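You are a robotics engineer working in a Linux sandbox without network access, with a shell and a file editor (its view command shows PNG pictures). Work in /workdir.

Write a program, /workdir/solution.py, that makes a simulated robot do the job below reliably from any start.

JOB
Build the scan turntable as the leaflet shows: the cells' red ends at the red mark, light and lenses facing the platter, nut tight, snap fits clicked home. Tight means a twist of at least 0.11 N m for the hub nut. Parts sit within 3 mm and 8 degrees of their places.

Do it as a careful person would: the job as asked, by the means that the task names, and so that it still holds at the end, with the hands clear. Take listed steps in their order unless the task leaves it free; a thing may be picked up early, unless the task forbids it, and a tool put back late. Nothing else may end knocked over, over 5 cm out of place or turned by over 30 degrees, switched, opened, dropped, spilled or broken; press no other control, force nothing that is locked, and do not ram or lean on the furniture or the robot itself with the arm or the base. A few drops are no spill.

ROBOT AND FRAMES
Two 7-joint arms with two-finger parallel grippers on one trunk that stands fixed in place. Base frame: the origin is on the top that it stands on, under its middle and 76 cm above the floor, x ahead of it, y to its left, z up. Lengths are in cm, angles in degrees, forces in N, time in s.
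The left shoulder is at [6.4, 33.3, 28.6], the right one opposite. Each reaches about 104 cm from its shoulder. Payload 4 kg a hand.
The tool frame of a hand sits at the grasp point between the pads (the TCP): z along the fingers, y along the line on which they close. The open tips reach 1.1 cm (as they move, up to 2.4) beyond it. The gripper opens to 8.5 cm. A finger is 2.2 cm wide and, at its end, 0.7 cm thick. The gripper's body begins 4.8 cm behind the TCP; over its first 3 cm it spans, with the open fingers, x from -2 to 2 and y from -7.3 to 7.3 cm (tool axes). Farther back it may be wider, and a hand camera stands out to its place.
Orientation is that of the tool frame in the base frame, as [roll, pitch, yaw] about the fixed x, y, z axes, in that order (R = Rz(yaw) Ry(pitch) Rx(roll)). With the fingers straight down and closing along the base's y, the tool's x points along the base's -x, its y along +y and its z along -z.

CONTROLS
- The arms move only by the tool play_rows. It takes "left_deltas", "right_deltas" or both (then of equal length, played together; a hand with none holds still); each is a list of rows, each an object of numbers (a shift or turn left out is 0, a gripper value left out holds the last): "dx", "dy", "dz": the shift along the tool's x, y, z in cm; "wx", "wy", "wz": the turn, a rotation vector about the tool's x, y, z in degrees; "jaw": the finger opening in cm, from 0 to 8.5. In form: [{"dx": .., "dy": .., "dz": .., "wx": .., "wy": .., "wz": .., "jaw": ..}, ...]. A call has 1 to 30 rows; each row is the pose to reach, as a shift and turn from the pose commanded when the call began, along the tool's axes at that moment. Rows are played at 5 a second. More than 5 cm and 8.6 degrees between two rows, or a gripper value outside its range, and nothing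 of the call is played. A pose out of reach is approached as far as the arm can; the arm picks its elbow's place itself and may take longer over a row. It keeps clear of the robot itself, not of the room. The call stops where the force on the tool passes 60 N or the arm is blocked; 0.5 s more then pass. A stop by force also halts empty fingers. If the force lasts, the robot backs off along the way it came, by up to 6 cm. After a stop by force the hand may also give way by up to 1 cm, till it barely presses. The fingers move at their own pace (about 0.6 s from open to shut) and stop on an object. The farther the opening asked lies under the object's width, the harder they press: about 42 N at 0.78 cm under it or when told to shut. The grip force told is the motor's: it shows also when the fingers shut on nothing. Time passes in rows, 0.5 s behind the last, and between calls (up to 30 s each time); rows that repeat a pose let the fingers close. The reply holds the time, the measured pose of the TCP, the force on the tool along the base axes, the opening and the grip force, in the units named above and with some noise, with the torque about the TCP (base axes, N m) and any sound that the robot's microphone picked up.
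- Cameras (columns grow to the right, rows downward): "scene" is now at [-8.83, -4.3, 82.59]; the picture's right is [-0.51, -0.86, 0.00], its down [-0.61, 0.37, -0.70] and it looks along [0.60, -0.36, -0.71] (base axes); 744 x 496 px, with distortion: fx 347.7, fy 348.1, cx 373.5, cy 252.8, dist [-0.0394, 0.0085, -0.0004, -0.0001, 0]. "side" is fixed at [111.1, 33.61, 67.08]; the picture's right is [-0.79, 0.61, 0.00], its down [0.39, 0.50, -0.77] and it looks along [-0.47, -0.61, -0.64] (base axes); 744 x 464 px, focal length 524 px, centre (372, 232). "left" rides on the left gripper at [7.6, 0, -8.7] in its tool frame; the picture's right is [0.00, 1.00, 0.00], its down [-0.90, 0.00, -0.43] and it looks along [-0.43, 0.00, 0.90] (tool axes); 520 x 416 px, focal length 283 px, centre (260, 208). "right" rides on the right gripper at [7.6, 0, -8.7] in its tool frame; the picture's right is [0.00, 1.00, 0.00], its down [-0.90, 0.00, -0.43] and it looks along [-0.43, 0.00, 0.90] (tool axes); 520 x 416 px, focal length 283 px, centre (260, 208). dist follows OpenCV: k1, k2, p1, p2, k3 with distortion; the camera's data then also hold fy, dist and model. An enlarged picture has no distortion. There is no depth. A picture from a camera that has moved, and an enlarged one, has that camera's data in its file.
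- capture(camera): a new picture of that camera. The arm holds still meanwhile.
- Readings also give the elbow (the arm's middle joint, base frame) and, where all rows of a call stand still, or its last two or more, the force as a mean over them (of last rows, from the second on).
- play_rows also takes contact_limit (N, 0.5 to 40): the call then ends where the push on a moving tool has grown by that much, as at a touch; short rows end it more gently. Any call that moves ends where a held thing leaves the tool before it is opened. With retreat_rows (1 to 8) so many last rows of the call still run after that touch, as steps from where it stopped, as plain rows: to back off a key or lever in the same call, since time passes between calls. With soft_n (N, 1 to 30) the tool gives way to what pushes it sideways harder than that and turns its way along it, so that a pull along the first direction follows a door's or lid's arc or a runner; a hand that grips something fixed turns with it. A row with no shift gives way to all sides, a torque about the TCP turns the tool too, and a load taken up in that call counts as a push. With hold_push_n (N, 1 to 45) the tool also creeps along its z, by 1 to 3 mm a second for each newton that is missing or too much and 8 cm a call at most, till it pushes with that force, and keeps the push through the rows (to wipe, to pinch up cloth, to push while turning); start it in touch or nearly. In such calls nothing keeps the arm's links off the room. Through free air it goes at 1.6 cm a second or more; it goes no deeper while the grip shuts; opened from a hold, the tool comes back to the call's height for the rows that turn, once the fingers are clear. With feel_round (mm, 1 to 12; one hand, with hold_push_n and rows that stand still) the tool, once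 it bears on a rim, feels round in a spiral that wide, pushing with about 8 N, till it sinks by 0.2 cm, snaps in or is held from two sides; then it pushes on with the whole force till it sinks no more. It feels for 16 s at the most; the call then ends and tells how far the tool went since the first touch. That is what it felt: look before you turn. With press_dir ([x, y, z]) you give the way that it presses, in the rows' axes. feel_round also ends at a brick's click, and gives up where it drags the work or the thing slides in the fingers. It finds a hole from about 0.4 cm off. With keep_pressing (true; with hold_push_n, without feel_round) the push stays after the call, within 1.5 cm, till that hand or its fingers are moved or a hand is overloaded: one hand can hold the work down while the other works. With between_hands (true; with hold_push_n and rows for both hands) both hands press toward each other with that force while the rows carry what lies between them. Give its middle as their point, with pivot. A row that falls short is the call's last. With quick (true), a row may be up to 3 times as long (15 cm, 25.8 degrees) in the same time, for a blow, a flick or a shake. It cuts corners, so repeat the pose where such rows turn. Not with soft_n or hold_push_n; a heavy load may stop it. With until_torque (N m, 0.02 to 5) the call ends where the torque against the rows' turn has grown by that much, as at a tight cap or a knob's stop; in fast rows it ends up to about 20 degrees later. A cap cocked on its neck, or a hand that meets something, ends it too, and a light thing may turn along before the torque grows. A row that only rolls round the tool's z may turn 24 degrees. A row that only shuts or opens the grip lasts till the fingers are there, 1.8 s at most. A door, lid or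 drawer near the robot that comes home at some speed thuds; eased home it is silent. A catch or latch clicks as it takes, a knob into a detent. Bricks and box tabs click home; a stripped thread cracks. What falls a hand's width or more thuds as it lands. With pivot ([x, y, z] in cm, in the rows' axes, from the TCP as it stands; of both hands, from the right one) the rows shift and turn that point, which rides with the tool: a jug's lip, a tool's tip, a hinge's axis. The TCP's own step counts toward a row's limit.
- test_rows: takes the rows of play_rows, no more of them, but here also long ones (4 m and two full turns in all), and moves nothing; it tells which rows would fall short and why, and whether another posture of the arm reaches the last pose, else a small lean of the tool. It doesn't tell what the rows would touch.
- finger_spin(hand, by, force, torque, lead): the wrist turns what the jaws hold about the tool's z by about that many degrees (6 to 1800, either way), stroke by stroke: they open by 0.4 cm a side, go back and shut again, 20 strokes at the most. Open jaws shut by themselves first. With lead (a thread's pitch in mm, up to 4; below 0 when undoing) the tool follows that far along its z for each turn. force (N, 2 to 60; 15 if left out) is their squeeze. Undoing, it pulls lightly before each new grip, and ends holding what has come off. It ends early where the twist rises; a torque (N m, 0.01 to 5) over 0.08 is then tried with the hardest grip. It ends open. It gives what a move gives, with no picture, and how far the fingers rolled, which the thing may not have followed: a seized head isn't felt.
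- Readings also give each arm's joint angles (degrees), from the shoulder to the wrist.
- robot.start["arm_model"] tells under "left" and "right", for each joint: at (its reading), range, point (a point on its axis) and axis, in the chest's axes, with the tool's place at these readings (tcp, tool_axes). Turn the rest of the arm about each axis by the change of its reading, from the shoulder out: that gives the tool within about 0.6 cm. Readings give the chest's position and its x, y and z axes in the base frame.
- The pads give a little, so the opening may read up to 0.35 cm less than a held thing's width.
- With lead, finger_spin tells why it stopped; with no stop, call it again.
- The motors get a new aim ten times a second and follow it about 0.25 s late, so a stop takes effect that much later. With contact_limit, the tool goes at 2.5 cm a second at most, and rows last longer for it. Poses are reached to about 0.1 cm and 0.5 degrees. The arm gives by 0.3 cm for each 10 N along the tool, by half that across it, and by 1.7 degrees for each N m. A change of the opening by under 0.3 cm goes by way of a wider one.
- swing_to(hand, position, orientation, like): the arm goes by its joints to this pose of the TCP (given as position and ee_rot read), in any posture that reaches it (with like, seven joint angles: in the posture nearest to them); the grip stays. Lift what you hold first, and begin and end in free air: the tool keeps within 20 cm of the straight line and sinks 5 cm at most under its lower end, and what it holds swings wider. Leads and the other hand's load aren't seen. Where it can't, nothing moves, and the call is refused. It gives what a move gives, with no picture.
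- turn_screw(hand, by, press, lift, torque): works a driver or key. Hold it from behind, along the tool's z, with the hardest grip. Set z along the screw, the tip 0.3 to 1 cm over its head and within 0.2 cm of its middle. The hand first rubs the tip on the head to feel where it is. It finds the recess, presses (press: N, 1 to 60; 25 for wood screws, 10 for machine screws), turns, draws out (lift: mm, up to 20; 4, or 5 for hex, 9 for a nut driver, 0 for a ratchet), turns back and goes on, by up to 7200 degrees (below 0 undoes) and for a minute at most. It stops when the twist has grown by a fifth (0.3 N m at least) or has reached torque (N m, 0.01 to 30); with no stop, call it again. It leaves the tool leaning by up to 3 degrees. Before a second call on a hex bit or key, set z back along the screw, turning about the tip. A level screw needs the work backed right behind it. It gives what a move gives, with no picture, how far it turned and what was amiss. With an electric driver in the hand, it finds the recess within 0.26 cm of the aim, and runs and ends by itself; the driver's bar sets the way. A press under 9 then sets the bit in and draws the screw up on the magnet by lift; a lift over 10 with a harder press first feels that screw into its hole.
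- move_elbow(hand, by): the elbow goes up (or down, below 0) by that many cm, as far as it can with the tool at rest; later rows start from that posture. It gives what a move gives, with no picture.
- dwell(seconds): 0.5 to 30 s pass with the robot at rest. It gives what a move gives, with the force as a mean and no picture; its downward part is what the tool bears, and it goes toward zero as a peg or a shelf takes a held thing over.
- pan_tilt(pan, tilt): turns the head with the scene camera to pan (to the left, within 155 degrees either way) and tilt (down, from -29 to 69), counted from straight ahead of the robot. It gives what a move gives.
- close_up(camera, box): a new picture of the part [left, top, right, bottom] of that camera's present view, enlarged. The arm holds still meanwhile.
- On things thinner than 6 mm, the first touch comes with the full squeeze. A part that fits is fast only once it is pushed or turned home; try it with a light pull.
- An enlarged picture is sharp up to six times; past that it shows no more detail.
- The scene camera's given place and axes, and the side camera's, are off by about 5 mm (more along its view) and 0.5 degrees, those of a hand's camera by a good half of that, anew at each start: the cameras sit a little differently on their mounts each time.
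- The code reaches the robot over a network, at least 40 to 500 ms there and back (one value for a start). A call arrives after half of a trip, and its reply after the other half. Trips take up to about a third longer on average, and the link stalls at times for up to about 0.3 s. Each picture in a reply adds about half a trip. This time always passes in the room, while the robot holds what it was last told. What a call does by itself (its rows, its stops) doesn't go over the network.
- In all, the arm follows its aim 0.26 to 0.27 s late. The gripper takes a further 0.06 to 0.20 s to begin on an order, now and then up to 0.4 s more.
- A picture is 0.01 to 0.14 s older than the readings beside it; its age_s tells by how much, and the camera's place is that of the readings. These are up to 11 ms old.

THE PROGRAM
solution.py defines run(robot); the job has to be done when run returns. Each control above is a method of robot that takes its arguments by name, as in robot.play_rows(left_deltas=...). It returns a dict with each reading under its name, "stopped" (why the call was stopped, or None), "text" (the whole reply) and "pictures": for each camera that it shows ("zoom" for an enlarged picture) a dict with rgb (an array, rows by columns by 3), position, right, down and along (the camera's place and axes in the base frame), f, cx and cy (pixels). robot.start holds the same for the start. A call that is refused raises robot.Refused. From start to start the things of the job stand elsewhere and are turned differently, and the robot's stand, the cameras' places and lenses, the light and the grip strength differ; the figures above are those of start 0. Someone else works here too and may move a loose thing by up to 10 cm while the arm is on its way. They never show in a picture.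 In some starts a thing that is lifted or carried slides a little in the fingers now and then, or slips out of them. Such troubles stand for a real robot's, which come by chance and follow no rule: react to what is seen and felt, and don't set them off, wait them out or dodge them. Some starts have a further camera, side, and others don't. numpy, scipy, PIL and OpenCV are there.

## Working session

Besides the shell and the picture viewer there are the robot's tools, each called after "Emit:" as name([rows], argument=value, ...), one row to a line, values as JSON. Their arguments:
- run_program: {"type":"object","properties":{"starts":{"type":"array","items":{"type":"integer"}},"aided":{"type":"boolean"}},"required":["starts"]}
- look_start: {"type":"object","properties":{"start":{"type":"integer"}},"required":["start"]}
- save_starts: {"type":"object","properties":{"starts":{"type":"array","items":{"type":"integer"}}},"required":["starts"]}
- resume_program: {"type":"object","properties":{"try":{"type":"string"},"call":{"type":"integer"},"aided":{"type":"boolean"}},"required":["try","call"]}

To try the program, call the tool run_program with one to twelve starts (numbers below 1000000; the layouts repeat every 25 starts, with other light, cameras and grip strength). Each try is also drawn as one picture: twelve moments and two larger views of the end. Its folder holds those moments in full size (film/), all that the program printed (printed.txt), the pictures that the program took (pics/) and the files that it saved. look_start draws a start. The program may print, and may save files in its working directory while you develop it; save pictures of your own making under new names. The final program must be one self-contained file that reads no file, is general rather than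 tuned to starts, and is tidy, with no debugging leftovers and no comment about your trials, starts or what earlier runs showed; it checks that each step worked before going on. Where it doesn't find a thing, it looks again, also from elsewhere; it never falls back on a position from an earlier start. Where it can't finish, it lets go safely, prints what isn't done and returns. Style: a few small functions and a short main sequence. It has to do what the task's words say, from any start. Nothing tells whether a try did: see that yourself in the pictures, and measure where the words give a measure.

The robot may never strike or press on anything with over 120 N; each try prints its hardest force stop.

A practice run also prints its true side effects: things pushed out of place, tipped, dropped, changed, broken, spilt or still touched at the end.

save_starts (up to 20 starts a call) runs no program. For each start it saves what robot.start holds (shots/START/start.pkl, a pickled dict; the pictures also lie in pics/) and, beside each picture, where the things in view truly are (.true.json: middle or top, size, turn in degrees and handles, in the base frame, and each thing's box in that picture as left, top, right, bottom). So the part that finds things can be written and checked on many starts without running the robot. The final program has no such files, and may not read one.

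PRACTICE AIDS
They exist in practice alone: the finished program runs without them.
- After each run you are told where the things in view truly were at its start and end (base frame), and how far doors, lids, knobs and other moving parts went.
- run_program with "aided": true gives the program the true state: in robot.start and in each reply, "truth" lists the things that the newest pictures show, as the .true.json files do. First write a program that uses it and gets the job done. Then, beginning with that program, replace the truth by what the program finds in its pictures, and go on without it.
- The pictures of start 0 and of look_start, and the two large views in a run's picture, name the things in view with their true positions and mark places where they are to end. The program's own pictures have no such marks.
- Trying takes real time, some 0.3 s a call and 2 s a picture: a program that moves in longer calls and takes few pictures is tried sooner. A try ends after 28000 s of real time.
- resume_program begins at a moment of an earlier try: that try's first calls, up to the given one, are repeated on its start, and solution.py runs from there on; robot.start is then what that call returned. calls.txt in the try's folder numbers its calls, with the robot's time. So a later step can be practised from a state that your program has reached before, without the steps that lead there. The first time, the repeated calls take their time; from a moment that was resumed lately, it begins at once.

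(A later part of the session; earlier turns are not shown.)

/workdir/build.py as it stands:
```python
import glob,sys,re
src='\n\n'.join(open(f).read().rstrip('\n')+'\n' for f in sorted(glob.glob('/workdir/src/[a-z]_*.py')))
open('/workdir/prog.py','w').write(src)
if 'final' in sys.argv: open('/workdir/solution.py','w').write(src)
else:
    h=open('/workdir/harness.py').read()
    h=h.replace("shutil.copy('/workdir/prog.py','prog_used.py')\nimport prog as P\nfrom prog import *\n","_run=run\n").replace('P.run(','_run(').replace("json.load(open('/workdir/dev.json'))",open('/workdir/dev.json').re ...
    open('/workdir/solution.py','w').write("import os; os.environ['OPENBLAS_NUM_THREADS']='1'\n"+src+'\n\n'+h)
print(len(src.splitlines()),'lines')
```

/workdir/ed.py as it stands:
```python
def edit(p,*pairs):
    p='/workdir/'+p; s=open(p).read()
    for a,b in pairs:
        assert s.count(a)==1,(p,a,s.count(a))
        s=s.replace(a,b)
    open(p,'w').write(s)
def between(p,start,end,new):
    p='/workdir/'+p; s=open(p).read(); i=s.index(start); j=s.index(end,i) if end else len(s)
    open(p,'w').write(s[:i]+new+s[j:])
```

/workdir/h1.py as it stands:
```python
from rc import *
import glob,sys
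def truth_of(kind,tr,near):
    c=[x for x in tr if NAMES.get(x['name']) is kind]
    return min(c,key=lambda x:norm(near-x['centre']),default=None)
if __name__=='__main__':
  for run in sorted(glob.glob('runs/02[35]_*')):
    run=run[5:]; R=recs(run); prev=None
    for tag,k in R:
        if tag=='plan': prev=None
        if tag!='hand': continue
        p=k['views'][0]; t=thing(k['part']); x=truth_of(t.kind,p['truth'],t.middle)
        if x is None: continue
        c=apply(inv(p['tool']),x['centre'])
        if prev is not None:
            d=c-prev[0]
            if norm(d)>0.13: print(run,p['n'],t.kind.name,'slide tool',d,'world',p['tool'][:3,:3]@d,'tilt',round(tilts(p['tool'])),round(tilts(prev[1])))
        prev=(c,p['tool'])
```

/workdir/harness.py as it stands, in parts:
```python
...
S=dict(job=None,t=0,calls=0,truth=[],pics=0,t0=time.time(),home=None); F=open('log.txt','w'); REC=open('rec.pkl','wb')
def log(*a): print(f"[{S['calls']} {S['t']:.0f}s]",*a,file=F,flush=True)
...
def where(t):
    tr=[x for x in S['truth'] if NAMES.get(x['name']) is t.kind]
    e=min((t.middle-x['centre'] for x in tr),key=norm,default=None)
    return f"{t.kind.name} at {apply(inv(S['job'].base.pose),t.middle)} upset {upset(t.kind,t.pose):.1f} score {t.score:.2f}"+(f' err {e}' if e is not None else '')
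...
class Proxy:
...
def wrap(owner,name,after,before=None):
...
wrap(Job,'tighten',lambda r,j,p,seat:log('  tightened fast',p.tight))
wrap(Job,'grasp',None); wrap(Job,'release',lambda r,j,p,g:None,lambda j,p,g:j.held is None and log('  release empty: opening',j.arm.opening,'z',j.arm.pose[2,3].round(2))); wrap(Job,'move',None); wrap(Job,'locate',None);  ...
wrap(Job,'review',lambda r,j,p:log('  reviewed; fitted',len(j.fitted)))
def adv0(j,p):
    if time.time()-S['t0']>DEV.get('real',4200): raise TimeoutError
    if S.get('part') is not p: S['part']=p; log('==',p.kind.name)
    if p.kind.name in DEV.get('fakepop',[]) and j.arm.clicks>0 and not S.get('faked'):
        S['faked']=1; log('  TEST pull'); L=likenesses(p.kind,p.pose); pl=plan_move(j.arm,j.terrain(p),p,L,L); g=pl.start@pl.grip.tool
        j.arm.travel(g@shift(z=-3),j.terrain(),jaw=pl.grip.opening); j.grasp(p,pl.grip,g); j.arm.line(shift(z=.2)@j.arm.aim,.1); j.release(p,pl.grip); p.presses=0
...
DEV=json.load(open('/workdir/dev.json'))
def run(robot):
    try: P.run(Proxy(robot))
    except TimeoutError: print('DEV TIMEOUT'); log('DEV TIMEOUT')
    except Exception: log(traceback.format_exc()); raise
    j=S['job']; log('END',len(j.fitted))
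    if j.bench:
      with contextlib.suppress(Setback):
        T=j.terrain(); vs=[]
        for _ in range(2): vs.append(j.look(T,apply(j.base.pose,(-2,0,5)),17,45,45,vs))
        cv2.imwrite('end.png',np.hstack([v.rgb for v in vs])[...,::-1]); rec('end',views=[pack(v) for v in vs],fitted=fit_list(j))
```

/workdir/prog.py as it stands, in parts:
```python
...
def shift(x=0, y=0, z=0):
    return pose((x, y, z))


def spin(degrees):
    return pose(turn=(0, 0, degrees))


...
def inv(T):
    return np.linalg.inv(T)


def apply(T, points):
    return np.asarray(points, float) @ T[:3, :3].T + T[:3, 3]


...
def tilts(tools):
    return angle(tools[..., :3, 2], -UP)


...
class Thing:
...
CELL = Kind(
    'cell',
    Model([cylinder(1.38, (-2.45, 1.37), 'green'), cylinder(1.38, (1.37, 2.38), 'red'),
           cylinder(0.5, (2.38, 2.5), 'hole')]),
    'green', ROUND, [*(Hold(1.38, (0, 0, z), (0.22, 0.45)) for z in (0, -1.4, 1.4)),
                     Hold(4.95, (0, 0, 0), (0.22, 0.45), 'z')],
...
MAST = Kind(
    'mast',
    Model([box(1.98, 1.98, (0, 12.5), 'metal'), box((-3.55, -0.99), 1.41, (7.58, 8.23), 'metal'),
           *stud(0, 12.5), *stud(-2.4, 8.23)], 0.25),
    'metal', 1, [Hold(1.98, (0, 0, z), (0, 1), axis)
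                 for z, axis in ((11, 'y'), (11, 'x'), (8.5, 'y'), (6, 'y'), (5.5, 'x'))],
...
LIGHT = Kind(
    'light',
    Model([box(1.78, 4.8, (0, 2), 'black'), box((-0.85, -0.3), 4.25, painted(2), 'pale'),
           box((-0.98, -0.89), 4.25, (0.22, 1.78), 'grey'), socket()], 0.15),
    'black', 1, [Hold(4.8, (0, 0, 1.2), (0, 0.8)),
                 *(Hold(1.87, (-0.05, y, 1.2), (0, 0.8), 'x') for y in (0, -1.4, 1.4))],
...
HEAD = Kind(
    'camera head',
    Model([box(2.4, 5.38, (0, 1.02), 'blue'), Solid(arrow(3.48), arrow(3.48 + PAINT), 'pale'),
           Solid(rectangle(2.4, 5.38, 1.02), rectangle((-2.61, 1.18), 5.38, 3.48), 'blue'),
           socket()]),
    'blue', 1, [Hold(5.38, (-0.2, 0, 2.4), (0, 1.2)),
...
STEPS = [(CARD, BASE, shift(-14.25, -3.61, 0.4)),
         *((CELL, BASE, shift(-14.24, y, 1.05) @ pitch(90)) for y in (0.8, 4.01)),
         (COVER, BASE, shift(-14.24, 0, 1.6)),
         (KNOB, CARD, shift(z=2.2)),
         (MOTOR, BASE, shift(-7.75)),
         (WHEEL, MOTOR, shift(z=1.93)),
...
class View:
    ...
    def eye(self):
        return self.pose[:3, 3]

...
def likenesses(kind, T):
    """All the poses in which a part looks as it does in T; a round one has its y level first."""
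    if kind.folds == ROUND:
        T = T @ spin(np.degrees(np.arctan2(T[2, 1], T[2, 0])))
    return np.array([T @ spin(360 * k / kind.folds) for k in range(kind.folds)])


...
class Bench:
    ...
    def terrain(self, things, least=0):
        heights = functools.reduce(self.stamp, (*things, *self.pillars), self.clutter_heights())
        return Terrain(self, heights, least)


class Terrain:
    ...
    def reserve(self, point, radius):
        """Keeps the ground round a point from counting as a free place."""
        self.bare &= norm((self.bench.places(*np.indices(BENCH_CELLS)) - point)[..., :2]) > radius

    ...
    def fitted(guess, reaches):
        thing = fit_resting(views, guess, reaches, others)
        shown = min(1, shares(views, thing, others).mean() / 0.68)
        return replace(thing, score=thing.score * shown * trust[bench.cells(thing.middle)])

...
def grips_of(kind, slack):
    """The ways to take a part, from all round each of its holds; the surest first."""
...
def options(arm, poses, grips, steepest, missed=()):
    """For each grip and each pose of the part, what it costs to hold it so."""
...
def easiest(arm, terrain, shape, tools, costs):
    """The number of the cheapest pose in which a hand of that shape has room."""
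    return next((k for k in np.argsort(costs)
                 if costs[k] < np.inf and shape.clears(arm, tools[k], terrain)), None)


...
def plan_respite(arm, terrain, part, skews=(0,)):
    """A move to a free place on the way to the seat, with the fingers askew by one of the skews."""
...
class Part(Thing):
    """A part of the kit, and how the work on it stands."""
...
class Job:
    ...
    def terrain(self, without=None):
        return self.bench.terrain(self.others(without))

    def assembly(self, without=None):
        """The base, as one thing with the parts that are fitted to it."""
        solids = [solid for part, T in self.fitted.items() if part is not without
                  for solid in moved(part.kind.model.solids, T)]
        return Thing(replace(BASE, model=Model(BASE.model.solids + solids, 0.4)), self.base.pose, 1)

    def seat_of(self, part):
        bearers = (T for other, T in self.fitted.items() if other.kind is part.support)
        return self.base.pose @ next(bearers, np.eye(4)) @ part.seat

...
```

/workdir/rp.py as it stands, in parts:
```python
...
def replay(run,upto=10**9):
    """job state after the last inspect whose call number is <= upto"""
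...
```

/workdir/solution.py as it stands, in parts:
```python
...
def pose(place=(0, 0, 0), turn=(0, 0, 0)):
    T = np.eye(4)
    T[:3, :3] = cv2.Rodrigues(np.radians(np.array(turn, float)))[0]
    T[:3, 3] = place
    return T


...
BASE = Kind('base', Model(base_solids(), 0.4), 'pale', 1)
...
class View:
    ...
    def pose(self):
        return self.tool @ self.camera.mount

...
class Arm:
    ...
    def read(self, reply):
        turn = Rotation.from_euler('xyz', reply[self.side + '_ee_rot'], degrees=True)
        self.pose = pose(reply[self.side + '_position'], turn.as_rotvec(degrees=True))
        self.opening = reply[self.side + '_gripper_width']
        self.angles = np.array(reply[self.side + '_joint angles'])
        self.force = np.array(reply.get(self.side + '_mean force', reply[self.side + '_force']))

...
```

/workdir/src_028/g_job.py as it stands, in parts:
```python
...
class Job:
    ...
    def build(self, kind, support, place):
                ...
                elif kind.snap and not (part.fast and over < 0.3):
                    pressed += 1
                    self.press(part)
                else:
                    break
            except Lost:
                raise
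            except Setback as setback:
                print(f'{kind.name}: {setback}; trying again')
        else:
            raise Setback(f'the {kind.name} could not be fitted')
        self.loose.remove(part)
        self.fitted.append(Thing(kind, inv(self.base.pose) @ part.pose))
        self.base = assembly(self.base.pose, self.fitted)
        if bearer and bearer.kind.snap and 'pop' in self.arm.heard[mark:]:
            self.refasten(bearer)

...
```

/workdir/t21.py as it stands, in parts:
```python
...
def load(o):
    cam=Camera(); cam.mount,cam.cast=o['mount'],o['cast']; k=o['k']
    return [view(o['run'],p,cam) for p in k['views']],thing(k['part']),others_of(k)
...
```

```bash
cd /workdir; cat > t40.py <<'EOF'
from rp import *
import time
for run in sys.argv[1:]:
    j,_=replay(run,0); out=[]
    for kind in (MAST,CELL,HEAD):
        o=next((p for p in j.parts if p.kind is kind),None)
        if o is None: continue
        T=j.terrain(o); T.reserve(o.middle+[3,0,0],5.5); T.reserve(j.base.middle,16); p=plan_respite(j.arm,T,o)
        out.append(f"{kind.name} "+(f"{apply(inv(j.base.pose),p.goal[:3,3]).round().tolist()} c{p.grip.cost:.0f} t{tilts(p.start@p.grip.tool):.0f}>{tilts(p.goal@p.grip.tool):.0f}" if p else 'NONE'))
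    print(run,' | '.join(out),flush=True)
EOF
(python t40.py 036_start101 036_start103 036_start112 036_start113 036_start116 035_start111 035_start99 > o1.txt 2>&1 &); python t40.py 036_start120 036_start121 036_start122 036_start133 035_start75 035_start92 035_start110; sleep 3; cat o1.txt
```

```text
036_start120 mast [25.0, 20.0, -2.0] c0 t4>0 | cell [24.0, 20.0, -1.0] c3 t1>0 | camera head NONE
036_start121 mast [47.0, -7.0, -2.0] c0 t0>0 | cell [48.0, 4.0, -1.0] c30 t0>0 | camera head [49.0, -12.0, -2.0] c3 t3>0
036_start122 mast [49.0, 3.0, -2.0] c14 t20>20 | cell [-30.0, 0.0, -1.0] c3 t2>0 | camera head [52.0, 2.0, -2.0] c0 t37>30
036_start133 mast [-35.0, 1.0, -1.0] c14 t30>60 | cell [-34.0, -2.0, -1.0] c0 t3>0 | camera head [49.0, 10.0, -2.0] c0 t1>0
035_start75 mast NONE | cell [18.0, 24.0, -1.0] c44 t8>0 | camera head [19.0, 22.0, -2.0] c10 t30>30
035_start92 mast [-34.0, -15.0, -0.0] c26 t50>50 | cell [-32.0, -8.0, -1.0] c0 t0>0 | camera head [21.0, 20.0, -2.0] c15 t39>40
035_start110 mast [-30.0, -11.0, -1.0] c12 t20>20 | cell [-32.0, -12.0, -1.0] c0 t1>0 | camera head [-30.0, -11.0, -1.0] c0 t1>0
036_start101 mast [25.0, 20.0, -2.0] c0 t30>30 | cell [-26.0, -2.0, -1.0] c0 t1>0 | camera head [25.0, 20.0, -2.0] c3 t50>50
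036_start103 mast [-26.0, -9.0, -1.0] c0 t0>0 | cell [-28.0, -6.0, -1.0] c0 t3>0 | camera head [-26.0, -7.0, -1.0] c0 t19>20
036_start112 mast [32.0, -3.0, -1.0] c0 t10>10 | cell [32.0, -6.0, -1.0] c3 t0>0 | camera head [33.0, -4.0, -1.0] c3 t4>0
036_start113 mast [-30.0, -11.0, -1.0] c0 t0>0 | cell [-28.0, -12.0, -1.0] c0 t2>0 | camera head [-25.0, -6.0, -1.0] c22 t59>60
036_start116 mast [32.0, -7.0, -1.0] c0 t2>0 | cell [28.0, -4.0, -1.0] c0 t4>0 | camera head [22.0, -7.0, -1.0] c0 t1>0
035_start111 mast [-27.0, -3.0, -1.0] c0 t3>0 | cell [-32.0, -8.0, -1.0] c0 t1>0 | camera head NONE
035_start99 mast [-25.0, -3.0, -1.0] c0 t0>0 | cell [26.0, -12.0, -1.0] c10 t8>10 | camera head [27.0, -12.0, -1.0] c3 t39>50
```

```bash
cd /workdir; cat > t41.py <<'EOF'
from rp import *
run=sys.argv[1]; j,_=replay(run,0); B=j.base.pose; j.bench.clutter[:]=False
j.parts=[Part(k,np.eye(4),0,s,seat) for k,s,seat in STEPS]; j.fitted={}
def cost(T,kind,seat):
    G=grips_of(kind,0); goals=likenesses(kind,seat); C=options(j.arm,goals,G,31); best=np.inf
    for g,c in zip(G,C):
        if g.cost+c.min()>=best or not np.isfinite(c.min()): continue
        k=easiest(j.arm,T,g.leaving,goals@g.tool,c)
        if k is not None: best=min(best,g.cost+c[k])
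    return best
d=float(sys.argv[2]); spots_=[(x,s*(7+d)) for x in (-16,-8,0,8) for s in (1,-1)]+[(-18-d,0),(12+d,0)]
for p in j.parts:
    seat=j.seat_of(p)
    if p.kind in (MAST,LIGHT,HEAD): break
    row=[cost(j.bench.terrain([j.base]+m),p.kind,seat) for m in [[]]+[[Thing(MAST,B@shift(x,y,-1.2)@spin(np.degrees(np.arctan2(y,0 if y else x))))] for x,y in spots_]]
    print(f'{p.kind.name:13}',np.round(row),flush=True)
    j.fitted[p]=inv(B)@seat; j.base=j.assembly()
EOF
(python t41.py 036_start101 6.6 > o1.txt 2>&1 &); python t41.py 036_start112 6.6; sleep 5; cat o1.txt
```

```text
control card  [ 4.  4. 18.  4.  4.  4.  4.  4.  4.  8.  4.]
cell          [1. 1. 1. 1. 1. 1. 1. 1. 1. 6. 1.]
cell          [15. 31. 15. 15. 15. 15. 15. 15. 15. 21. 15.]
cover         [2. 2. 2. 2. 2. 2. 2. 2. 2. 2. 2.]
knob          [0. 0. 1. 0. 0. 0. 0. 0. 0. 0. 0.]
motor         [1. 1. 1. 1. 1. 1. 1. 1. 1. 1. 1.]
drive wheel   [0. 0. 0. 0. 0. 0. 0. 0. 0. 0. 0.]
bush          [0. 0. 0. 0. 0. 0. 0. 0. 0. 0. 0.]
roller        [2. 2. 2. 2. 2. 2. 2. 2. 2. 2. 2.]
roller        [2. 2. 2. 2. 2. 2. 2. 2. 2. 2. 2.]
roller        [ 0.  0.  0.  0. 20.  0.  8.  0.  0.  0.  0.]
platter       [0. 0. 0. 0. 0. 0. 0. 0. 0. 0. 0.]
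nut           [0. 0. 0. 0. 0. 0. 0. 0. 0. 0. 0.]
stage         [0. 0. 0. 0. 0. 0. 0. 0. 0. 0. 0.]
control card  [ 4.  4. 19.  4.  4.  4.  4.  4.  4.  4.  4.]
cell          [1. 1. 1. 1. 1. 1. 1. 1. 1. 1. 1.]
cell          [15. 31. 15. 15. 15. 15. 15. 15. 15. 15. 15.]
cover         [1. 1. 1. 1. 1. 1. 1. 1. 1. 1. 1.]
knob          [0. 0. 0. 0. 1. 0. 0. 0. 0. 0. 0.]
motor         [1. 1. 1. 1. 1. 1. 1. 1. 1. 1. 1.]
drive wheel   [0. 0. 0. 0. 0. 0. 0. 0. 0. 0. 0.]
bush          [0. 0. 0. 0. 0. 0. 0. 0. 0. 0. 0.]
roller        [1. 1. 1. 1. 1. 1. 1. 1. 1. 1. 1.]
roller        [1. 1. 1. 1. 1. 1. 1. 1. 1. 1. 1.]
roller        [2. 2. 2. 2. 3. 2. 3. 2. 2. 2. 2.]
platter       [0. 0. 0. 0. 0. 0. 0. 0. 0. 0. 0.]
nut           [0. 0. 0. 0. 0. 0. 0. 0. 0. 0. 0.]
stage         [0. 0. 0. 0. 0. 0. 0. 0. 0. 0. 0.]
```

```bash
cd /workdir; python - <<'EOF'
from ed import *
edit('harness.py',("wrap(Job,'move',None);","wrap(Job,'transfer',None); wrap(Job,'move',None); wrap(Job,'set_aside',lambda r,j,o,p:log('  ASIDE',where(o))); wrap(Job,'in_the_way',lambda r,j,p,s:log('  IN THE WAY',r and where(r)));"))
EOF
python build.py; python lint.py
```

```text
2004 lines
BIG match 29
```

Emit:
run_program(starts=[211,200], aided=true)

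```text
start 211: the program ran to its end; ended at 1428 s after 645 calls; force stops 0; side effects: none; picture: runs/038_start211/film.png
truly, at the start (base frame, cm): control card middle [45.4, -51.3, 2.6], turned 90.0 degrees; support roller middle [58.0, -39.6, 2.1], turned 45.0 degrees; support roller middle [62.2, -35.4, 2.1], turned 45.0 degrees; support roller middle [66.5, -31.1, 2.1], turned 45.0 degrees; thrust bush middle [52.4, 4.2, 0.5], turned -119.0 degrees; dotted platter middle [69.4, -8.2, 2.0], turned 39.0 degrees; gear motor middle [32.2, -25.6, 2.1], turned 86.0 degrees; drive wheel middle [60.2, -43.4, 1.8], turned 125.0 degrees; battery cell middle [52.7, -47.1, 1.9], turned 45.0 degrees; battery cell middle [49.2, -43.5, 1.9], turned 45.0 degrees; battery cover middle [22.9, -45.0, 2.2], turned 80.0 degrees; speed knob middle [57.3, -32.0, 1.8], turned -150.0 degrees; hub nut middle [68.7, -22.2, 1.9], turned 57.0 degrees; prop stage middle [82.3, -19.0, 2.6], turned -22.0 degrees; camera mast middle [50.7, -3.7, 6.7], turned -102.0 degrees; fill light middle [84.1, 2.4, 1.9], turned -21.0 degrees
truly, at the end (base frame, cm): control card middle [45.9, -34.9, 4.2], turned -135.0 degrees; support roller middle [54.6, -26.9, 3.3], turned -75.0 degrees; support roller middle [56.7, -18.9, 3.3], turned 45.0 degrees; support roller middle [48.7, -21.0, 3.3], turned -15.0 degrees; thrust bush middle [53.4, -22.2, 3.9], turned -144.0 degrees; dotted platter middle [53.3, -22.3, 5.5], turned 27.0 degrees; gear motor middle [47.9, -27.7, 3.6], turned 45.0 degrees; drive wheel middle [47.9, -27.7, 4.9], turned 146.0 degrees; battery cell middle [40.5, -29.5, 3.1], turned 45.0 degrees; battery cell middle [42.8, -31.7, 3.1], turned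 45.0 degrees; battery cover middle [43.4, -32.3, 5.0], turned 45.0 degrees; speed knob middle [45.9, -34.9, 5.6], turned -131.0 degrees; hub nut middle [53.4, -22.3, 7.7], turned 62.0 degrees; prop stage middle [53.3, -22.3, 7.6], turned -18.0 degrees; camera mast middle [59.2, -16.5, 8.8], turned 45.0 degrees; fill light middle [58.3, -17.4, 11.3], turned 45.0 degrees
The turntable is built.

start 200: the program ran to its end; ended at 1455 s after 642 calls; force stops 0; side effects: none; picture: runs/038_start200/film.png
truly, at the start (base frame, cm): control card middle [34.2, -35.4, 2.6], turned -93.0 degrees; support roller middle [58.0, -39.6, 2.1], turned 45.0 degrees; support roller middle [62.2, -35.4, 2.1], turned 45.0 degrees; support roller middle [66.5, -31.1, 2.1], turned 45.0 degrees; thrust bush middle [47.0, -10.3, 0.5], turned 147.0 degrees; dotted platter middle [63.9, -2.8, 2.0], turned -136.0 degrees; gear motor middle [40.4, -51.7, 2.4], turned 103.0 degrees; drive wheel middle [38.0, -63.2, 1.8], turned 34.0 degrees; battery cell middle [52.2, -45.0, 1.6], turned 45.0 degrees; battery cell middle [49.2, -43.5, 1.9], turned 45.0 degrees; battery cover middle [25.8, -54.5, 2.2], turned 56.0 degrees; speed knob middle [30.0, -25.2, 0.9], turned 80.0 degrees; hub nut middle [76.8, -26.4, 1.9], turned 152.0 degrees; prop stage middle [79.3, -10.5, 2.6], turned -36.0 degrees; camera mast middle [90.4, 3.6, 6.7], turned -110.0 degrees; fill light middle [80.9, 2.5, 1.9], turned -39.0 degrees
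truly, at the end (base frame, cm): control card middle [45.8, -34.8, 4.2], turned 45.0 degrees; support roller middle [56.8, -18.8, 3.3], turned 45.0 degrees; support roller middle [48.7, -21.0, 3.3], turned -14.0 degrees; support roller middle [54.6, -26.9, 3.3], turned 105.0 degrees; thrust bush middle [53.4, -22.2, 3.9], turned -160.0 degrees; dotted platter middle [53.4, -22.2, 5.5], turned -151.0 degrees; gear motor middle [47.9, -27.7, 3.6], turned -136.0 degrees; drive wheel middle [47.9, -27.7, 4.9], turned 84.0 degrees; battery cell middle [40.5, -29.4, 3.1], turned 45.0 degrees; battery cell middle [42.7, -31.7, 3.1], turned 45.0 degrees; battery cover middle [43.3, -32.3, 5.0], turned 45.0 degrees; speed knob middle [45.8, -34.8, 5.6], turned 57.0 degrees; hub nut middle [53.4, -22.2, 7.7], turned 162.0 degrees; prop stage middle [53.4, -22.2, 7.6], turned -42.0 degrees; camera mast middle [59.2, -16.5, 8.8], turned 45.0 degrees; fill light middle [58.3, -17.4, 11.3], turned 45.0 degrees
The turntable is built.
```

```bash
cd /workdir; grep -nE 'ASIDE|IN THE WAY|SETBACK|NOT SEEN' runs/038_*/log.txt | cut -c1-200; grep -A14 '== cell' runs/038_start200/log.txt | cut -c1-170 | head -40; grep -A8 '== bush' runs/038_start211/log.txt | cut -c1-170; cat runs/037_start211/calls.txt | sed -n '225,275p' | tr '\n' ';'
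```

```text
runs/038_start200/log.txt:183:[490 1120s]   IN THE WAY None
runs/038_start211/log.txt:214:[570 1281s]   IN THE WAY None
[89 212s] == cell
[95 227s]   inspect cell at [-18.05 -12.05  -0.19] upset 0.0 score 0.71 err [-0.06 -0.02  0.02] moved 0.03
[95 227s]   grip w 1.38 open 2.7 cost 10 tilt 8->0 goal [-14.24   0.8    1.05] tool [2.09 0.   0.  ]
[101 239s]   in hand: seen-held [-0.03 -0.01 -0.01] [ 0.01  0.73 -0.18] score 0.69  [0.   0.01 0.01]
[101 239s]   picked opening 1.39 q [-12.  37.  -1. 114.  13.  24.  44.]
[103 243s]   in hand: seen-held [-0.03 -0.01 -0.01] [ 0.    0.79 -0.12] score 0.67  [-0.1  -0.02  0.05]
[106 249s]   sink over 0.46 aside [-0.02 -0.02] F [-2.34 -2.28  3.04]
[107 250s]       play_rows heard: snap
[107 250s]   inserted [-0.02 -0.01 -0.03] 1 F [-2.44 -2.7   6.84]
[115 262s]   base moved [-0.   -0.01] [0.05] 0.68
[115 262s]   inspect cell at [-14.28   0.83   1.05] upset 0.0 score 0.72 err [-0.08 -0.06  0.05] moved 0.06
[115 262s] DONE cell [-0.06  0.03  0.  ] 0.1deg cpu 77 real 350
[115 262s] == cell
[121 274s]   inspect cell at [-16.97 -15.07  -0.51] upset 0.0 score 0.74 err [-0.03  0.01 -0.01] moved 0.16
[121 274s]   grip w 1.38 open 2.7 cost 15 tilt 0->0 goal [-26.01  -3.99  -0.51] tool [ 1.98  0.   -0.9 ]
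[127 286s]   in hand: seen-held [-0.04  0.01 -0.02] [-0.    0.52 -0.08] score 0.63  [-0.04  0.   -0.01]
[127 286s]   picked opening 1.38 q [-22.  43.  -9. 101.  10.  37.  52.]
[129 290s]   in hand: seen-held [-0.04  0.01 -0.03] [-0.    0.55 -0.14] score 0.66  [-0.07  0.05  0.06]
[138 303s]   inspect cell at [-25.91  -4.04  -0.52] upset 0.0 score 0.74 err [-0.06 -0.03 -0.01] moved 0.05
[138 303s]   grip w 1.38 open 2.1 cost 14 tilt 0->0 goal [-14.24   4.01   1.05] tool [1.98 0.   0.  ]
[144 314s]   in hand: seen-held [-0.06  0.   -0.03] [-0.    0.65 -0.07] score 0.68  [-0.05 -0.02 -0.01]
[144 314s]   picked opening 1.36 q [-12.  33.   8. 127. -12.  21.  15.]
[146 318s]   in hand: seen-held [-0.06  0.   -0.02] [-0.01  0.7  -0.1 ] score 0.68  [-0.05 -0.05  0.  ]
[149 324s]   sink over 0.41 aside [-0.01  0.01] F [-1.16 -2.16  3.88]
[150 325s]       play_rows heard: snap
[150 325s]   inserted [-0.03 -0.02 -0.07] 1 F [-2.26 -2.57  6.13]
[158 338s]   base moved [0.04 0.01] [-0.04] 0.58
[262 535s] == bush
[268 548s]   inspect bush at [17.93 19.45 -1.58] upset 0.0 score 0.61 err [-0.04 -0.02  0.01] moved 0.09
[268 548s]   grip w 2.6 open 3.9 cost 0 tilt 0->0 goal [-0.    0.    1.33] tool [0.   0.   2.59]
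[274 559s]   in hand: seen-held [-0.01 -0.04 -0.02] [-0.11 -0.13  0.01] score 0.60  [ 0.03 -0.01  0.01]
[274 559s]   picked opening 2.56 q [ 34.  56. -10.  72.  10.  53.  -6.]
[276 566s]   in hand: seen-held [-0.01 -0.04 -0.02] [-0.11 -0.13  0.01] score 0.75  [0.04 0.07 0.06]
[279 575s]   sink over 0.01 aside [ 0.02 -0.  ] F [ 0.5 -0.2  0.4]
[279 575s]   inserted [ 0.01 -0.01  0.01] 0 F [ 0.5 -0.2  0.4]
[287 586s]   base moved [-0.01 -0.  ] [0.05] 0.74
225 456.4 s close_up;226 456.5 s close_up;227 462.1 s play_rows;228 462.2 s close_up;229 462.3 s close_up;230 468.7 s play_rows;231 469.9 s play_rows;232 471.5 s play_rows;233 473.1 s play_rows;234 474.3 s play_rows;235 476.7 s play_rows;236 477.9 s play_rows;237 479.4 s play_rows;238 480.6 s play_rows;239 483.7 s play_rows;240 483.7 s close_up;241 483.9 s close_up;242 489.4 s play_rows;243 489.4 s close_up;244 489.5 s close_up;245 498.5 s play_rows;246 501.1 s play_rows;247 501.2 s close_up;248 501.3 s close_up;249 506.4 s play_rows;250 506.4 s close_up;251 506.5 s close_up;252 511.7 s play_rows;253 511.8 s close_up;254 512.7 s play_rows;255 514.5 s play_rows;256 515.9 s play_rows;257 516.0 s close_up;258 520.9 s play_rows;259 522.1 s move_elbow;260 522.9 s play_rows;261 523.0 s close_up;262 524.0 s play_rows;263 526.8 s play_rows;264 528.0 s play_rows;265 529.2 s play_rows;266 532.6 s play_rows;267 532.7 s close_up;268 532.8 s close_up;269 537.9 s play_rows;270 538.0 s close_up;271 538.1 s close_up;272 543.6 s play_rows;273 544.8 s play_rows;274 546.8 s play_rows;275 548.2 s play_rows;
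```

```bash
cd /workdir; sed -n '180,200p' runs/038_start200/log.txt | cut -c1-170; echo; sed -n '211,232p' runs/038_start211/log.txt | cut -c1-170; grep -n 'grip' runs/036_*/log.txt | awk '{ if ($7-$5>1.35) print }' | cut -c1-170
```

```text
[479 1105s] DONE stage [0.04 0.06 0.01] 0.0deg cpu 134 real 1510
[479 1105s] == mast
[490 1120s]   inspect mast at [44.48 -7.86  4.61] upset 0.0 score 0.60 err [ 0.01 -0.03  0.01] moved 0.07
[490 1120s]   IN THE WAY None
[490 1120s]   grip w 1.98 open 4.0 cost 0 tilt 50->50 goal [15.09 21.1  -2.1 ] tool [ 1.08 -0.   11.91]
[497 1163s]   in hand: seen-held [-0.11  0.02 -0.04] [-0.22 -0.32  0.23] score 0.83  [-0.18 -0.23  0.01]
[497 1163s]   picked opening 2.01 q [  13.   75.    3.   29.  -51.   46. -111.]
[501 1170s]   in hand: seen-held [-0.1   0.02 -0.04] [-0.19 -0.37  0.14] score 0.65  [-0.03 -0.22  0.13]
[512 1190s]   inspect mast at [16.12 22.26  4.61] upset 0.0 score 0.53 err [-0.03 -0.01  0.01] moved 0.24
[512 1190s]   grip w 1.98 open 3.3 cost 0 tilt 0->0 goal [9.48 0.   0.  ] tool [ 0.    0.   12.42]
[518 1209s]   in hand: seen-held [-0.03 -0.04 -0.06] [ 0.54  0.18 -0.23] score 0.61  [-0.01  0.02  0.01]
[518 1209s]   picked opening 2.02 q [  47.   44.   12.   76.  -10.   61. -124.]
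[520 1215s]   in hand: seen-held [-0.01 -0.03 -0.1 ] [ 0.51  0.37 -0.23] score 0.77  [-0.04 -0.01  0.08]
[522 1222s]   sink over 0.13 aside [-0.03  0.01] F [ 0.7 -1.  -0.1]
[523 1223s]       play_rows heard: snap
[523 1223s]   inserted [ 0.   -0.03  0.02] 1 F [-0.2  -1.36  6.94]
[531 1237s]   base moved [ 0.02 -0.03] [-0.06] 0.80
[531 1237s]   inspect mast at [8.19 0.03 6.77] upset 0.0 score 0.70 err [-0.02  0.03  0.07] moved 0.05
[531 1237s] DONE mast [-0.01  0.03  0.06] 0.1deg cpu 187 real 1706
[531 1237s] == light
[538 1255s]   inspect light at [36.95 -1.82 -0.13] upset 4.0 score 0.82 err [-0.02 -0.    0.07] moved 0.05

[561 1267s] DONE light [ 0.01 -0.03 -0.08] 2.6deg cpu 144 real 1801
[561 1267s] == camera head
[570 1281s]   inspect camera head at [ 44.49 -10.92  -0.25] upset 1.6 score 0.72 moved 0.20
[570 1281s]   IN THE WAY None
[570 1281s]   grip w 5.38 open 7.4 cost 0 tilt 59->60 goal [19.94 20.74 -2.08] tool [-0.88  0.    2.79]
[583 1316s]   in hand: seen-held [ 0.   -0.01  0.01] [ 0.06 -0.06 -0.21] score 0.26 
[583 1316s]   picked opening 6.12 q [  9.  88. -10.  24. -55.  35.  82.]
[587 1325s]   in hand: seen-held [ 0.02 -0.01 -0.  ] [ 0.05 -0.06 -0.22] score 0.24 
[602 1352s]   inspect camera head at [19.99 20.13 -0.34] upset 0.0 score 0.70 moved 0.20
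[602 1352s]   grip w 3.8 open 5.1 cost 3 tilt 0->0 goal [ 9.51  0.02 12.55] tool [-0.71  0.    4.55]
[612 1366s]   in hand: seen-held [ 0.01 -0.04 -0.05] [-0.33 -0.34  0.  ] score 0.64 
[612 1366s]   picked opening 3.78 q [ 47.  56.  16.  67. -16.  59.  27.]
[616 1375s]   in hand: seen-held [ 0.02 -0.04 -0.05] [-0.39 -0.26  0.11] score 0.64 
[619 1380s]   sink over 0.56 aside [0.03 0.02] F [-0.7   0.02  3.16]
[621 1383s]       play_rows heard: snap
[621 1383s]   inserted [ 0.03  0.03 -0.03] 1 F [-2.2  -0.11  7.39]
[631 1398s]   base moved [ 0.03 -0.04] [0.14] 0.76
[631 1398s]   inspect camera head at [ 8.82  0.05 14.28] upset 0.0 score 0.73 moved 0.04
[631 1398s] DONE camera head [ 0.01  0.03 -0.  ] 0.6deg cpu 161 real 2010
[632 1402s] END 17
runs/036_start120/log.txt:224:[598 1452s]   grip w 5.38 open 7.4 cost 0 tilt 45->50 goal [-28.61 -12.35  -1.2 ] tool [0.4  0.   2.91]
```

```bash
cd /workdir; sed -n '276,310p' runs/037_start211/calls.txt | tr '\n' ';'; echo; cat runs/037_start211/pics/000_right.json; ls shots/2; python - <<'EOF'
import pickle; s=pickle.load(open('/workdir/shots/2/start.pkl','rb')); print(list(s), {k:list(v) for k,v in s['pictures'].items()}['right'])
EOF
```

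```text
276 551.3 s play_rows;277 551.4 s close_up;278 551.5 s close_up;279 556.7 s play_rows;280 556.8 s close_up;281 556.9 s close_up;282 564.1 s play_rows;283 564.2 s close_up;284 564.3 s close_up;285 570.0 s play_rows;286 570.0 s close_up;287 570.2 s close_up;288 576.9 s play_rows;289 578.6 s move_elbow;290 579.4 s play_rows;291 579.5 s close_up;292 586.2 s play_rows;293 587.8 s play_rows;294 587.9 s close_up;295 590.5 s play_rows;296 590.6 s close_up;297 597.6 s play_rows;298 599.4 s play_rows;299 599.5 s close_up;300 599.6 s close_up;301 605.2 s play_rows;302 605.3 s close_up;303 605.4 s close_up;304 614.0 s play_rows;305 614.1 s close_up;306 619.3 s play_rows;307 619.4 s close_up;308 619.5 s close_up;309 624.9 s play_rows;310 625.0 s close_up;
{"position": [36.51, -43.49, 36.6], "right": [0.0006, 1.0, 0.0007], "down": [0.9022, -0.0009, 0.4315], "along": [0.4315, 0.0003, -0.9022], "f": 283.0, "cx": 260.0, "cy": 208.0, "age_s": 0.102}pics
start.pkl
['stopped', 'text', 't', 'left_position', 'left_ee_rot', 'left_force', 'left_wrist_torque', 'left_gripper_width', 'left_finger_force', 'left_joint angles', 'left_elbow', 'right_position', 'right_ee_rot', 'right_force', 'right_wrist_torque', 'right_gripper_width', 'right_finger_force', 'right_joint angles', 'right_elbow', 'chest position', 'chest axes', 'head pan, tilt', 'pictures', 'arm_model'] ['position', 'right', 'down', 'along', 'f', 'cx', 'cy', 'age_s', 'rgb']
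```

Emit:
save_starts(starts=[211])

```text
shots/211: start.pkl, pics/000_scene.true.json, pics/000_right.true.json, pics/000_left.true.json, pics/000_side.true.json
```

```bash
cd /workdir; cp harness.py harness_037.py; cat > e4.py <<'EOF'
from ed import *
edit('harness.py',
("def run(robot):\n","""def prefit(robot,n):
    global spot_base,identify
    pic=dict(rgb=np.zeros((416,520,3),np.uint8),f=283.,cx=260.,cy=208.)
    log('keys',list(robot.start)); robot.start={'chest position':[0.01,0,28.57],**robot.start,'pictures':dict(left=pic,right=pic)}
    _spot,_id=spot_base,identify
    def spot_base(views,kind):
        j=S['job']
        if not j.fitted:
            j.base=Thing(BASE,np.eye(4))
            for p in j.parts[:n]: j.fitted[p]=j.seat_of(p)
            j.base=j.assembly()
        return _spot(views,j.base.kind)
    def identify(views,bench,parts,base):
        j=S['job']
        for p,T in j.fitted.items(): p.pose,p.score=base.pose@T,1
        _id(views,bench,j.undone,base)
def run(robot):
    robot=Proxy(robot)
    if DEV.get('prefit'): prefit(robot,DEV['prefit'])
"""),
("try: P.run(Proxy(robot))","try: P.run(robot)"),
("    if time.time()-S['t0']>DEV.get('real',4200): raise TimeoutError\n","    if time.time()-S['t0']>DEV.get('real',4200) or p.kind.name==DEV.get('until'): raise TimeoutError\n"))
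EOF
python e4.py; echo '{"prefit":7,"until":"roller","real":900}' > dev.json; python build.py; python -c "
import ast;ast.parse(open('solution.py').read())"
```

```text
2004 lines
```

Emit:
resume_program(try="037_start211", call=297, aided=true)

```text
start 211: the program ran to its end; ended at 774 s after 73 calls; force stops 0; side effects: none; picture: runs/040_start211/film.png
truly, at the start (base frame, cm): control card middle [45.4, -51.3, 2.6], turned 90.0 degrees; support roller middle [58.0, -39.6, 2.1], turned 45.0 degrees; support roller middle [62.2, -35.4, 2.1], turned 45.0 degrees; support roller middle [66.5, -31.1, 2.1], turned 45.0 degrees; thrust bush middle [52.4, 4.2, 0.5], turned -119.0 degrees; dotted platter middle [69.4, -8.2, 2.0], turned 39.0 degrees; gear motor middle [32.2, -25.6, 2.1], turned 86.0 degrees; drive wheel middle [60.2, -43.4, 1.8], turned 125.0 degrees; battery cell middle [52.7, -47.1, 1.9], turned 45.0 degrees; battery cell middle [49.2, -43.5, 1.9], turned 45.0 degrees; battery cover middle [22.9, -45.0, 2.2], turned 80.0 degrees; speed knob middle [57.3, -32.0, 1.8], turned -150.0 degrees; hub nut middle [68.7, -22.2, 1.9], turned 57.0 degrees; prop stage middle [82.3, -19.0, 2.6], turned -22.0 degrees; camera mast middle [50.7, -3.7, 6.7], turned -102.0 degrees; fill light middle [84.1, 2.4, 1.9], turned -21.0 degrees
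truly, at the end (base frame, cm): control card middle [45.9, -34.9, 4.2], turned -135.0 degrees; support roller middle [58.0, -39.6, 2.1], turned 45.0 degrees; support roller middle [62.2, -35.4, 2.1], turned 45.0 degrees; support roller middle [66.5, -31.1, 2.1], turned 45.0 degrees; thrust bush middle [48.6, -1.1, 0.5], turned -119.0 degrees; dotted platter middle [69.4, -8.2, 2.0], turned 39.0 degrees; gear motor middle [47.9, -27.8, 3.6], turned 45.0 degrees; drive wheel middle [47.9, -27.8, 4.9], turned 144.0 degrees; battery cell middle [42.8, -31.8, 3.1], turned 45.0 degrees; battery cell middle [40.5, -29.5, 3.1], turned 45.0 degrees; battery cover middle [43.3, -32.3, 5.0], turned 45.0 degrees; speed knob middle [45.9, -34.9, 5.6], turned -135.0 degrees; hub nut middle [68.7, -22.2, 1.9], turned 57.0 degrees; prop stage middle [82.3, -19.0, 2.6], turned -22.0 degrees; camera mast middle [50.7, -3.7, 6.7], turned -102.0 degrees; fill light middle [84.1, 2.4, 1.9], turned -21.0 degrees
DEV TIMEOUT
```

```bash
cd /workdir; cut -c1-260 runs/040_start211/log.txt; ls runs | tail -5
```

```text
[0 0s] keys ['stopped', 'text', 't', 'left_position', 'left_ee_rot', 'left_force', 'left_wrist_torque', 'left_gripper_width', 'left_finger_force', 'left_joint angles', 'left_elbow', 'right_position', 'right_ee_rot', 'right_force', 'right_wrist_torque', 'right_
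[4 603s]       play_rows right hand out of reach, approached as far as the arm can: row 6 (row 6: joint 6 at its end (1 is at the shoul
[52 708s] base [ 53.39 -22.26   2.1 ] [-0.    0.01 44.99] 0.68 mount [-0.24  0.22  0.07] [-0.08 -0.07  0.28] cast [-0.03 -0.01] right cpu 40
[52 708s] loose bush(12,18)0.74 roller(-3,-16)0.62 roller(3,-16)0.65 roller(-9,-15)0.57 platter(21,-1)0.79 nut(11,-11)0.64 stage(23,-18)0.88 mast(11,15)0.68 light(39,-4)0.78 head(44,-11)0.71
[52 708s] DEV TIMEOUT
[52 708s] END 7
037_start210
037_start211
038_start200
038_start211
040_start211
```

```bash
cd /workdir; echo '{"prefit":7,"until":"roller","real":99999}' > dev.json; python build.py
```

```text
2004 lines
```

Emit:
resume_program(try="037_start211", call=297, aided=true)

```text
start 211: the program ran to its end; ended at 888 s after 120 calls; force stops 0; side effects: none; picture: runs/041_start211/film.png
truly, at the start (base frame, cm): control card middle [45.4, -51.3, 2.6], turned 90.0 degrees; support roller middle [58.0, -39.6, 2.1], turned 45.0 degrees; support roller middle [62.2, -35.4, 2.1], turned 45.0 degrees; support roller middle [66.5, -31.1, 2.1], turned 45.0 degrees; thrust bush middle [52.4, 4.2, 0.5], turned -119.0 degrees; dotted platter middle [69.4, -8.2, 2.0], turned 39.0 degrees; gear motor middle [32.2, -25.6, 2.1], turned 86.0 degrees; drive wheel middle [60.2, -43.4, 1.8], turned 125.0 degrees; battery cell middle [52.7, -47.1, 1.9], turned 45.0 degrees; battery cell middle [49.2, -43.5, 1.9], turned 45.0 degrees; battery cover middle [22.9, -45.0, 2.2], turned 80.0 degrees; speed knob middle [57.3, -32.0, 1.8], turned -150.0 degrees; hub nut middle [68.7, -22.2, 1.9], turned 57.0 degrees; prop stage middle [82.3, -19.0, 2.6], turned -22.0 degrees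; camera mast middle [50.7, -3.7, 6.7], turned -102.0 degrees; fill light middle [84.1, 2.4, 1.9], turned -21.0 degrees
truly, at the end (base frame, cm): support roller middle [58.0, -39.6, 2.1], turned 45.0 degrees; support roller middle [62.2, -35.4, 2.1], turned 45.0 degrees; support roller middle [66.5, -31.1, 2.1], turned 45.0 degrees; thrust bush middle [53.4, -22.3, 3.9], turned -147.0 degrees; dotted platter middle [69.4, -8.2, 2.0], turned 39.0 degrees; gear motor middle [47.9, -27.8, 3.6], turned 45.0 degrees; drive wheel middle [47.9, -27.8, 4.9], turned 144.0 degrees; battery cover middle [43.3, -32.3, 5.0], turned 45.0 degrees; speed knob middle [45.9, -34.9, 5.6], turned -135.0 degrees; hub nut middle [68.7, -22.2, 1.9], turned 57.0 degrees; prop stage middle [82.3, -19.0, 2.6], turned -22.0 degrees; camera mast middle [39.3, -44.9, 7.6], turned 165.0 degrees; fill light middle [84.1, 2.4, 1.9], turned -21.0 degrees; camera head middle [92.6, 1.4, 1.8], turned 65.0 degrees; turntable kit board middle [54.4, -27.6, 1.6], turned 45.0 degrees; turntable chassis middle [51.3, -24.4, 4.4], turned 45.0 degrees
DEV TIMEOUT
```

```bash
cd /workdir; cut -c1-170 runs/041_start211/log.txt | tail -20; echo '{}' > dev.json; cp -r src src_042; python build.py final; python lint.py; grep -cE 'pickle|open\(|DEV' solution.py; python -c "
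import solution; print('imports fine')"
```

```text
[61 754s]   IN THE WAY mast at [11.49 15.48  3.58] upset 4.4 score 0.70 err [-0.14  0.51 -1.02]
[67 775s]   inspect mast at [11.21 15.03  4.61] upset 0.0 score 0.61 err [-0.01 -0.    0.01] moved 1.54
[67 775s]   grip w 1.98 open 3.3 cost 0 tilt 0->0 goal [-26.64  -4.89  -1.2 ] tool [ 0.    0.   12.42]
[73 791s]   in hand: seen-held [-0.   -0.01 -0.02] [0.35 0.41 0.29] score 0.76  [ 0.01 -0.01  0.01]
[73 791s]   picked opening 1.99 q [28. 40. -7. 85.  5. 56. 41.]
[76 800s]   in hand: seen-held [ 0.01 -0.   -0.06] [0.28 0.53 0.25] score 0.71  [-0.07 -0.01  0.04]
[85 816s]   inspect mast at [-25.98  -5.98   5.51] upset 0.0 score 0.66 err [-0.06  0.04  0.01] moved 0.05
[85 816s]   ASIDE mast at [-25.98  -5.98   5.51] upset 0.0 score 0.66 err [-0.06  0.04  0.01]
[92 831s]   inspect bush at [11.52 18.34 -1.59] upset 0.0 score 0.68 err [-0.04 -0.05  0.01] moved 0.02
[92 831s]   grip w 2.6 open 3.9 cost 0 tilt 0->0 goal [ 0.   -0.    1.33] tool [0.   0.   2.59]
[98 841s]   in hand: seen-held [-0.01  0.01 -0.01] [-0.04  0.03  0.  ] score 0.63  [-0.02 -0.06  0.01]
[98 841s]   picked opening 2.56 q [35. 49. -2. 88.  2. 44.  2.]
[100 846s]   in hand: seen-held [-0.01  0.01 -0.01] [-0.04  0.05  0.  ] score 0.76  [-0.08 -0.06  0.05]
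[104 857s]   sink over 0.03 aside [-0.   -0.07] F [0.3 0.4 0.2]
[104 857s]   inserted [ 0.   -0.06  0.03] 0 F [0.3 0.4 0.2]
[112 868s]   base moved [-0.03 -0.01] [0.03] 0.74
[112 868s]   inspect bush at [ 0.05 -0.04  1.87] upset 0.0 score 0.75 err [0.03 0.02 0.07] moved 0.03
[112 868s] DONE bush [ 0.05 -0.04  0.04] 0.0deg cpu 61 real 366
[112 868s] DEV TIMEOUT
[112 868s] END 8
2004 lines
BIG match 29
0
imports fine
```

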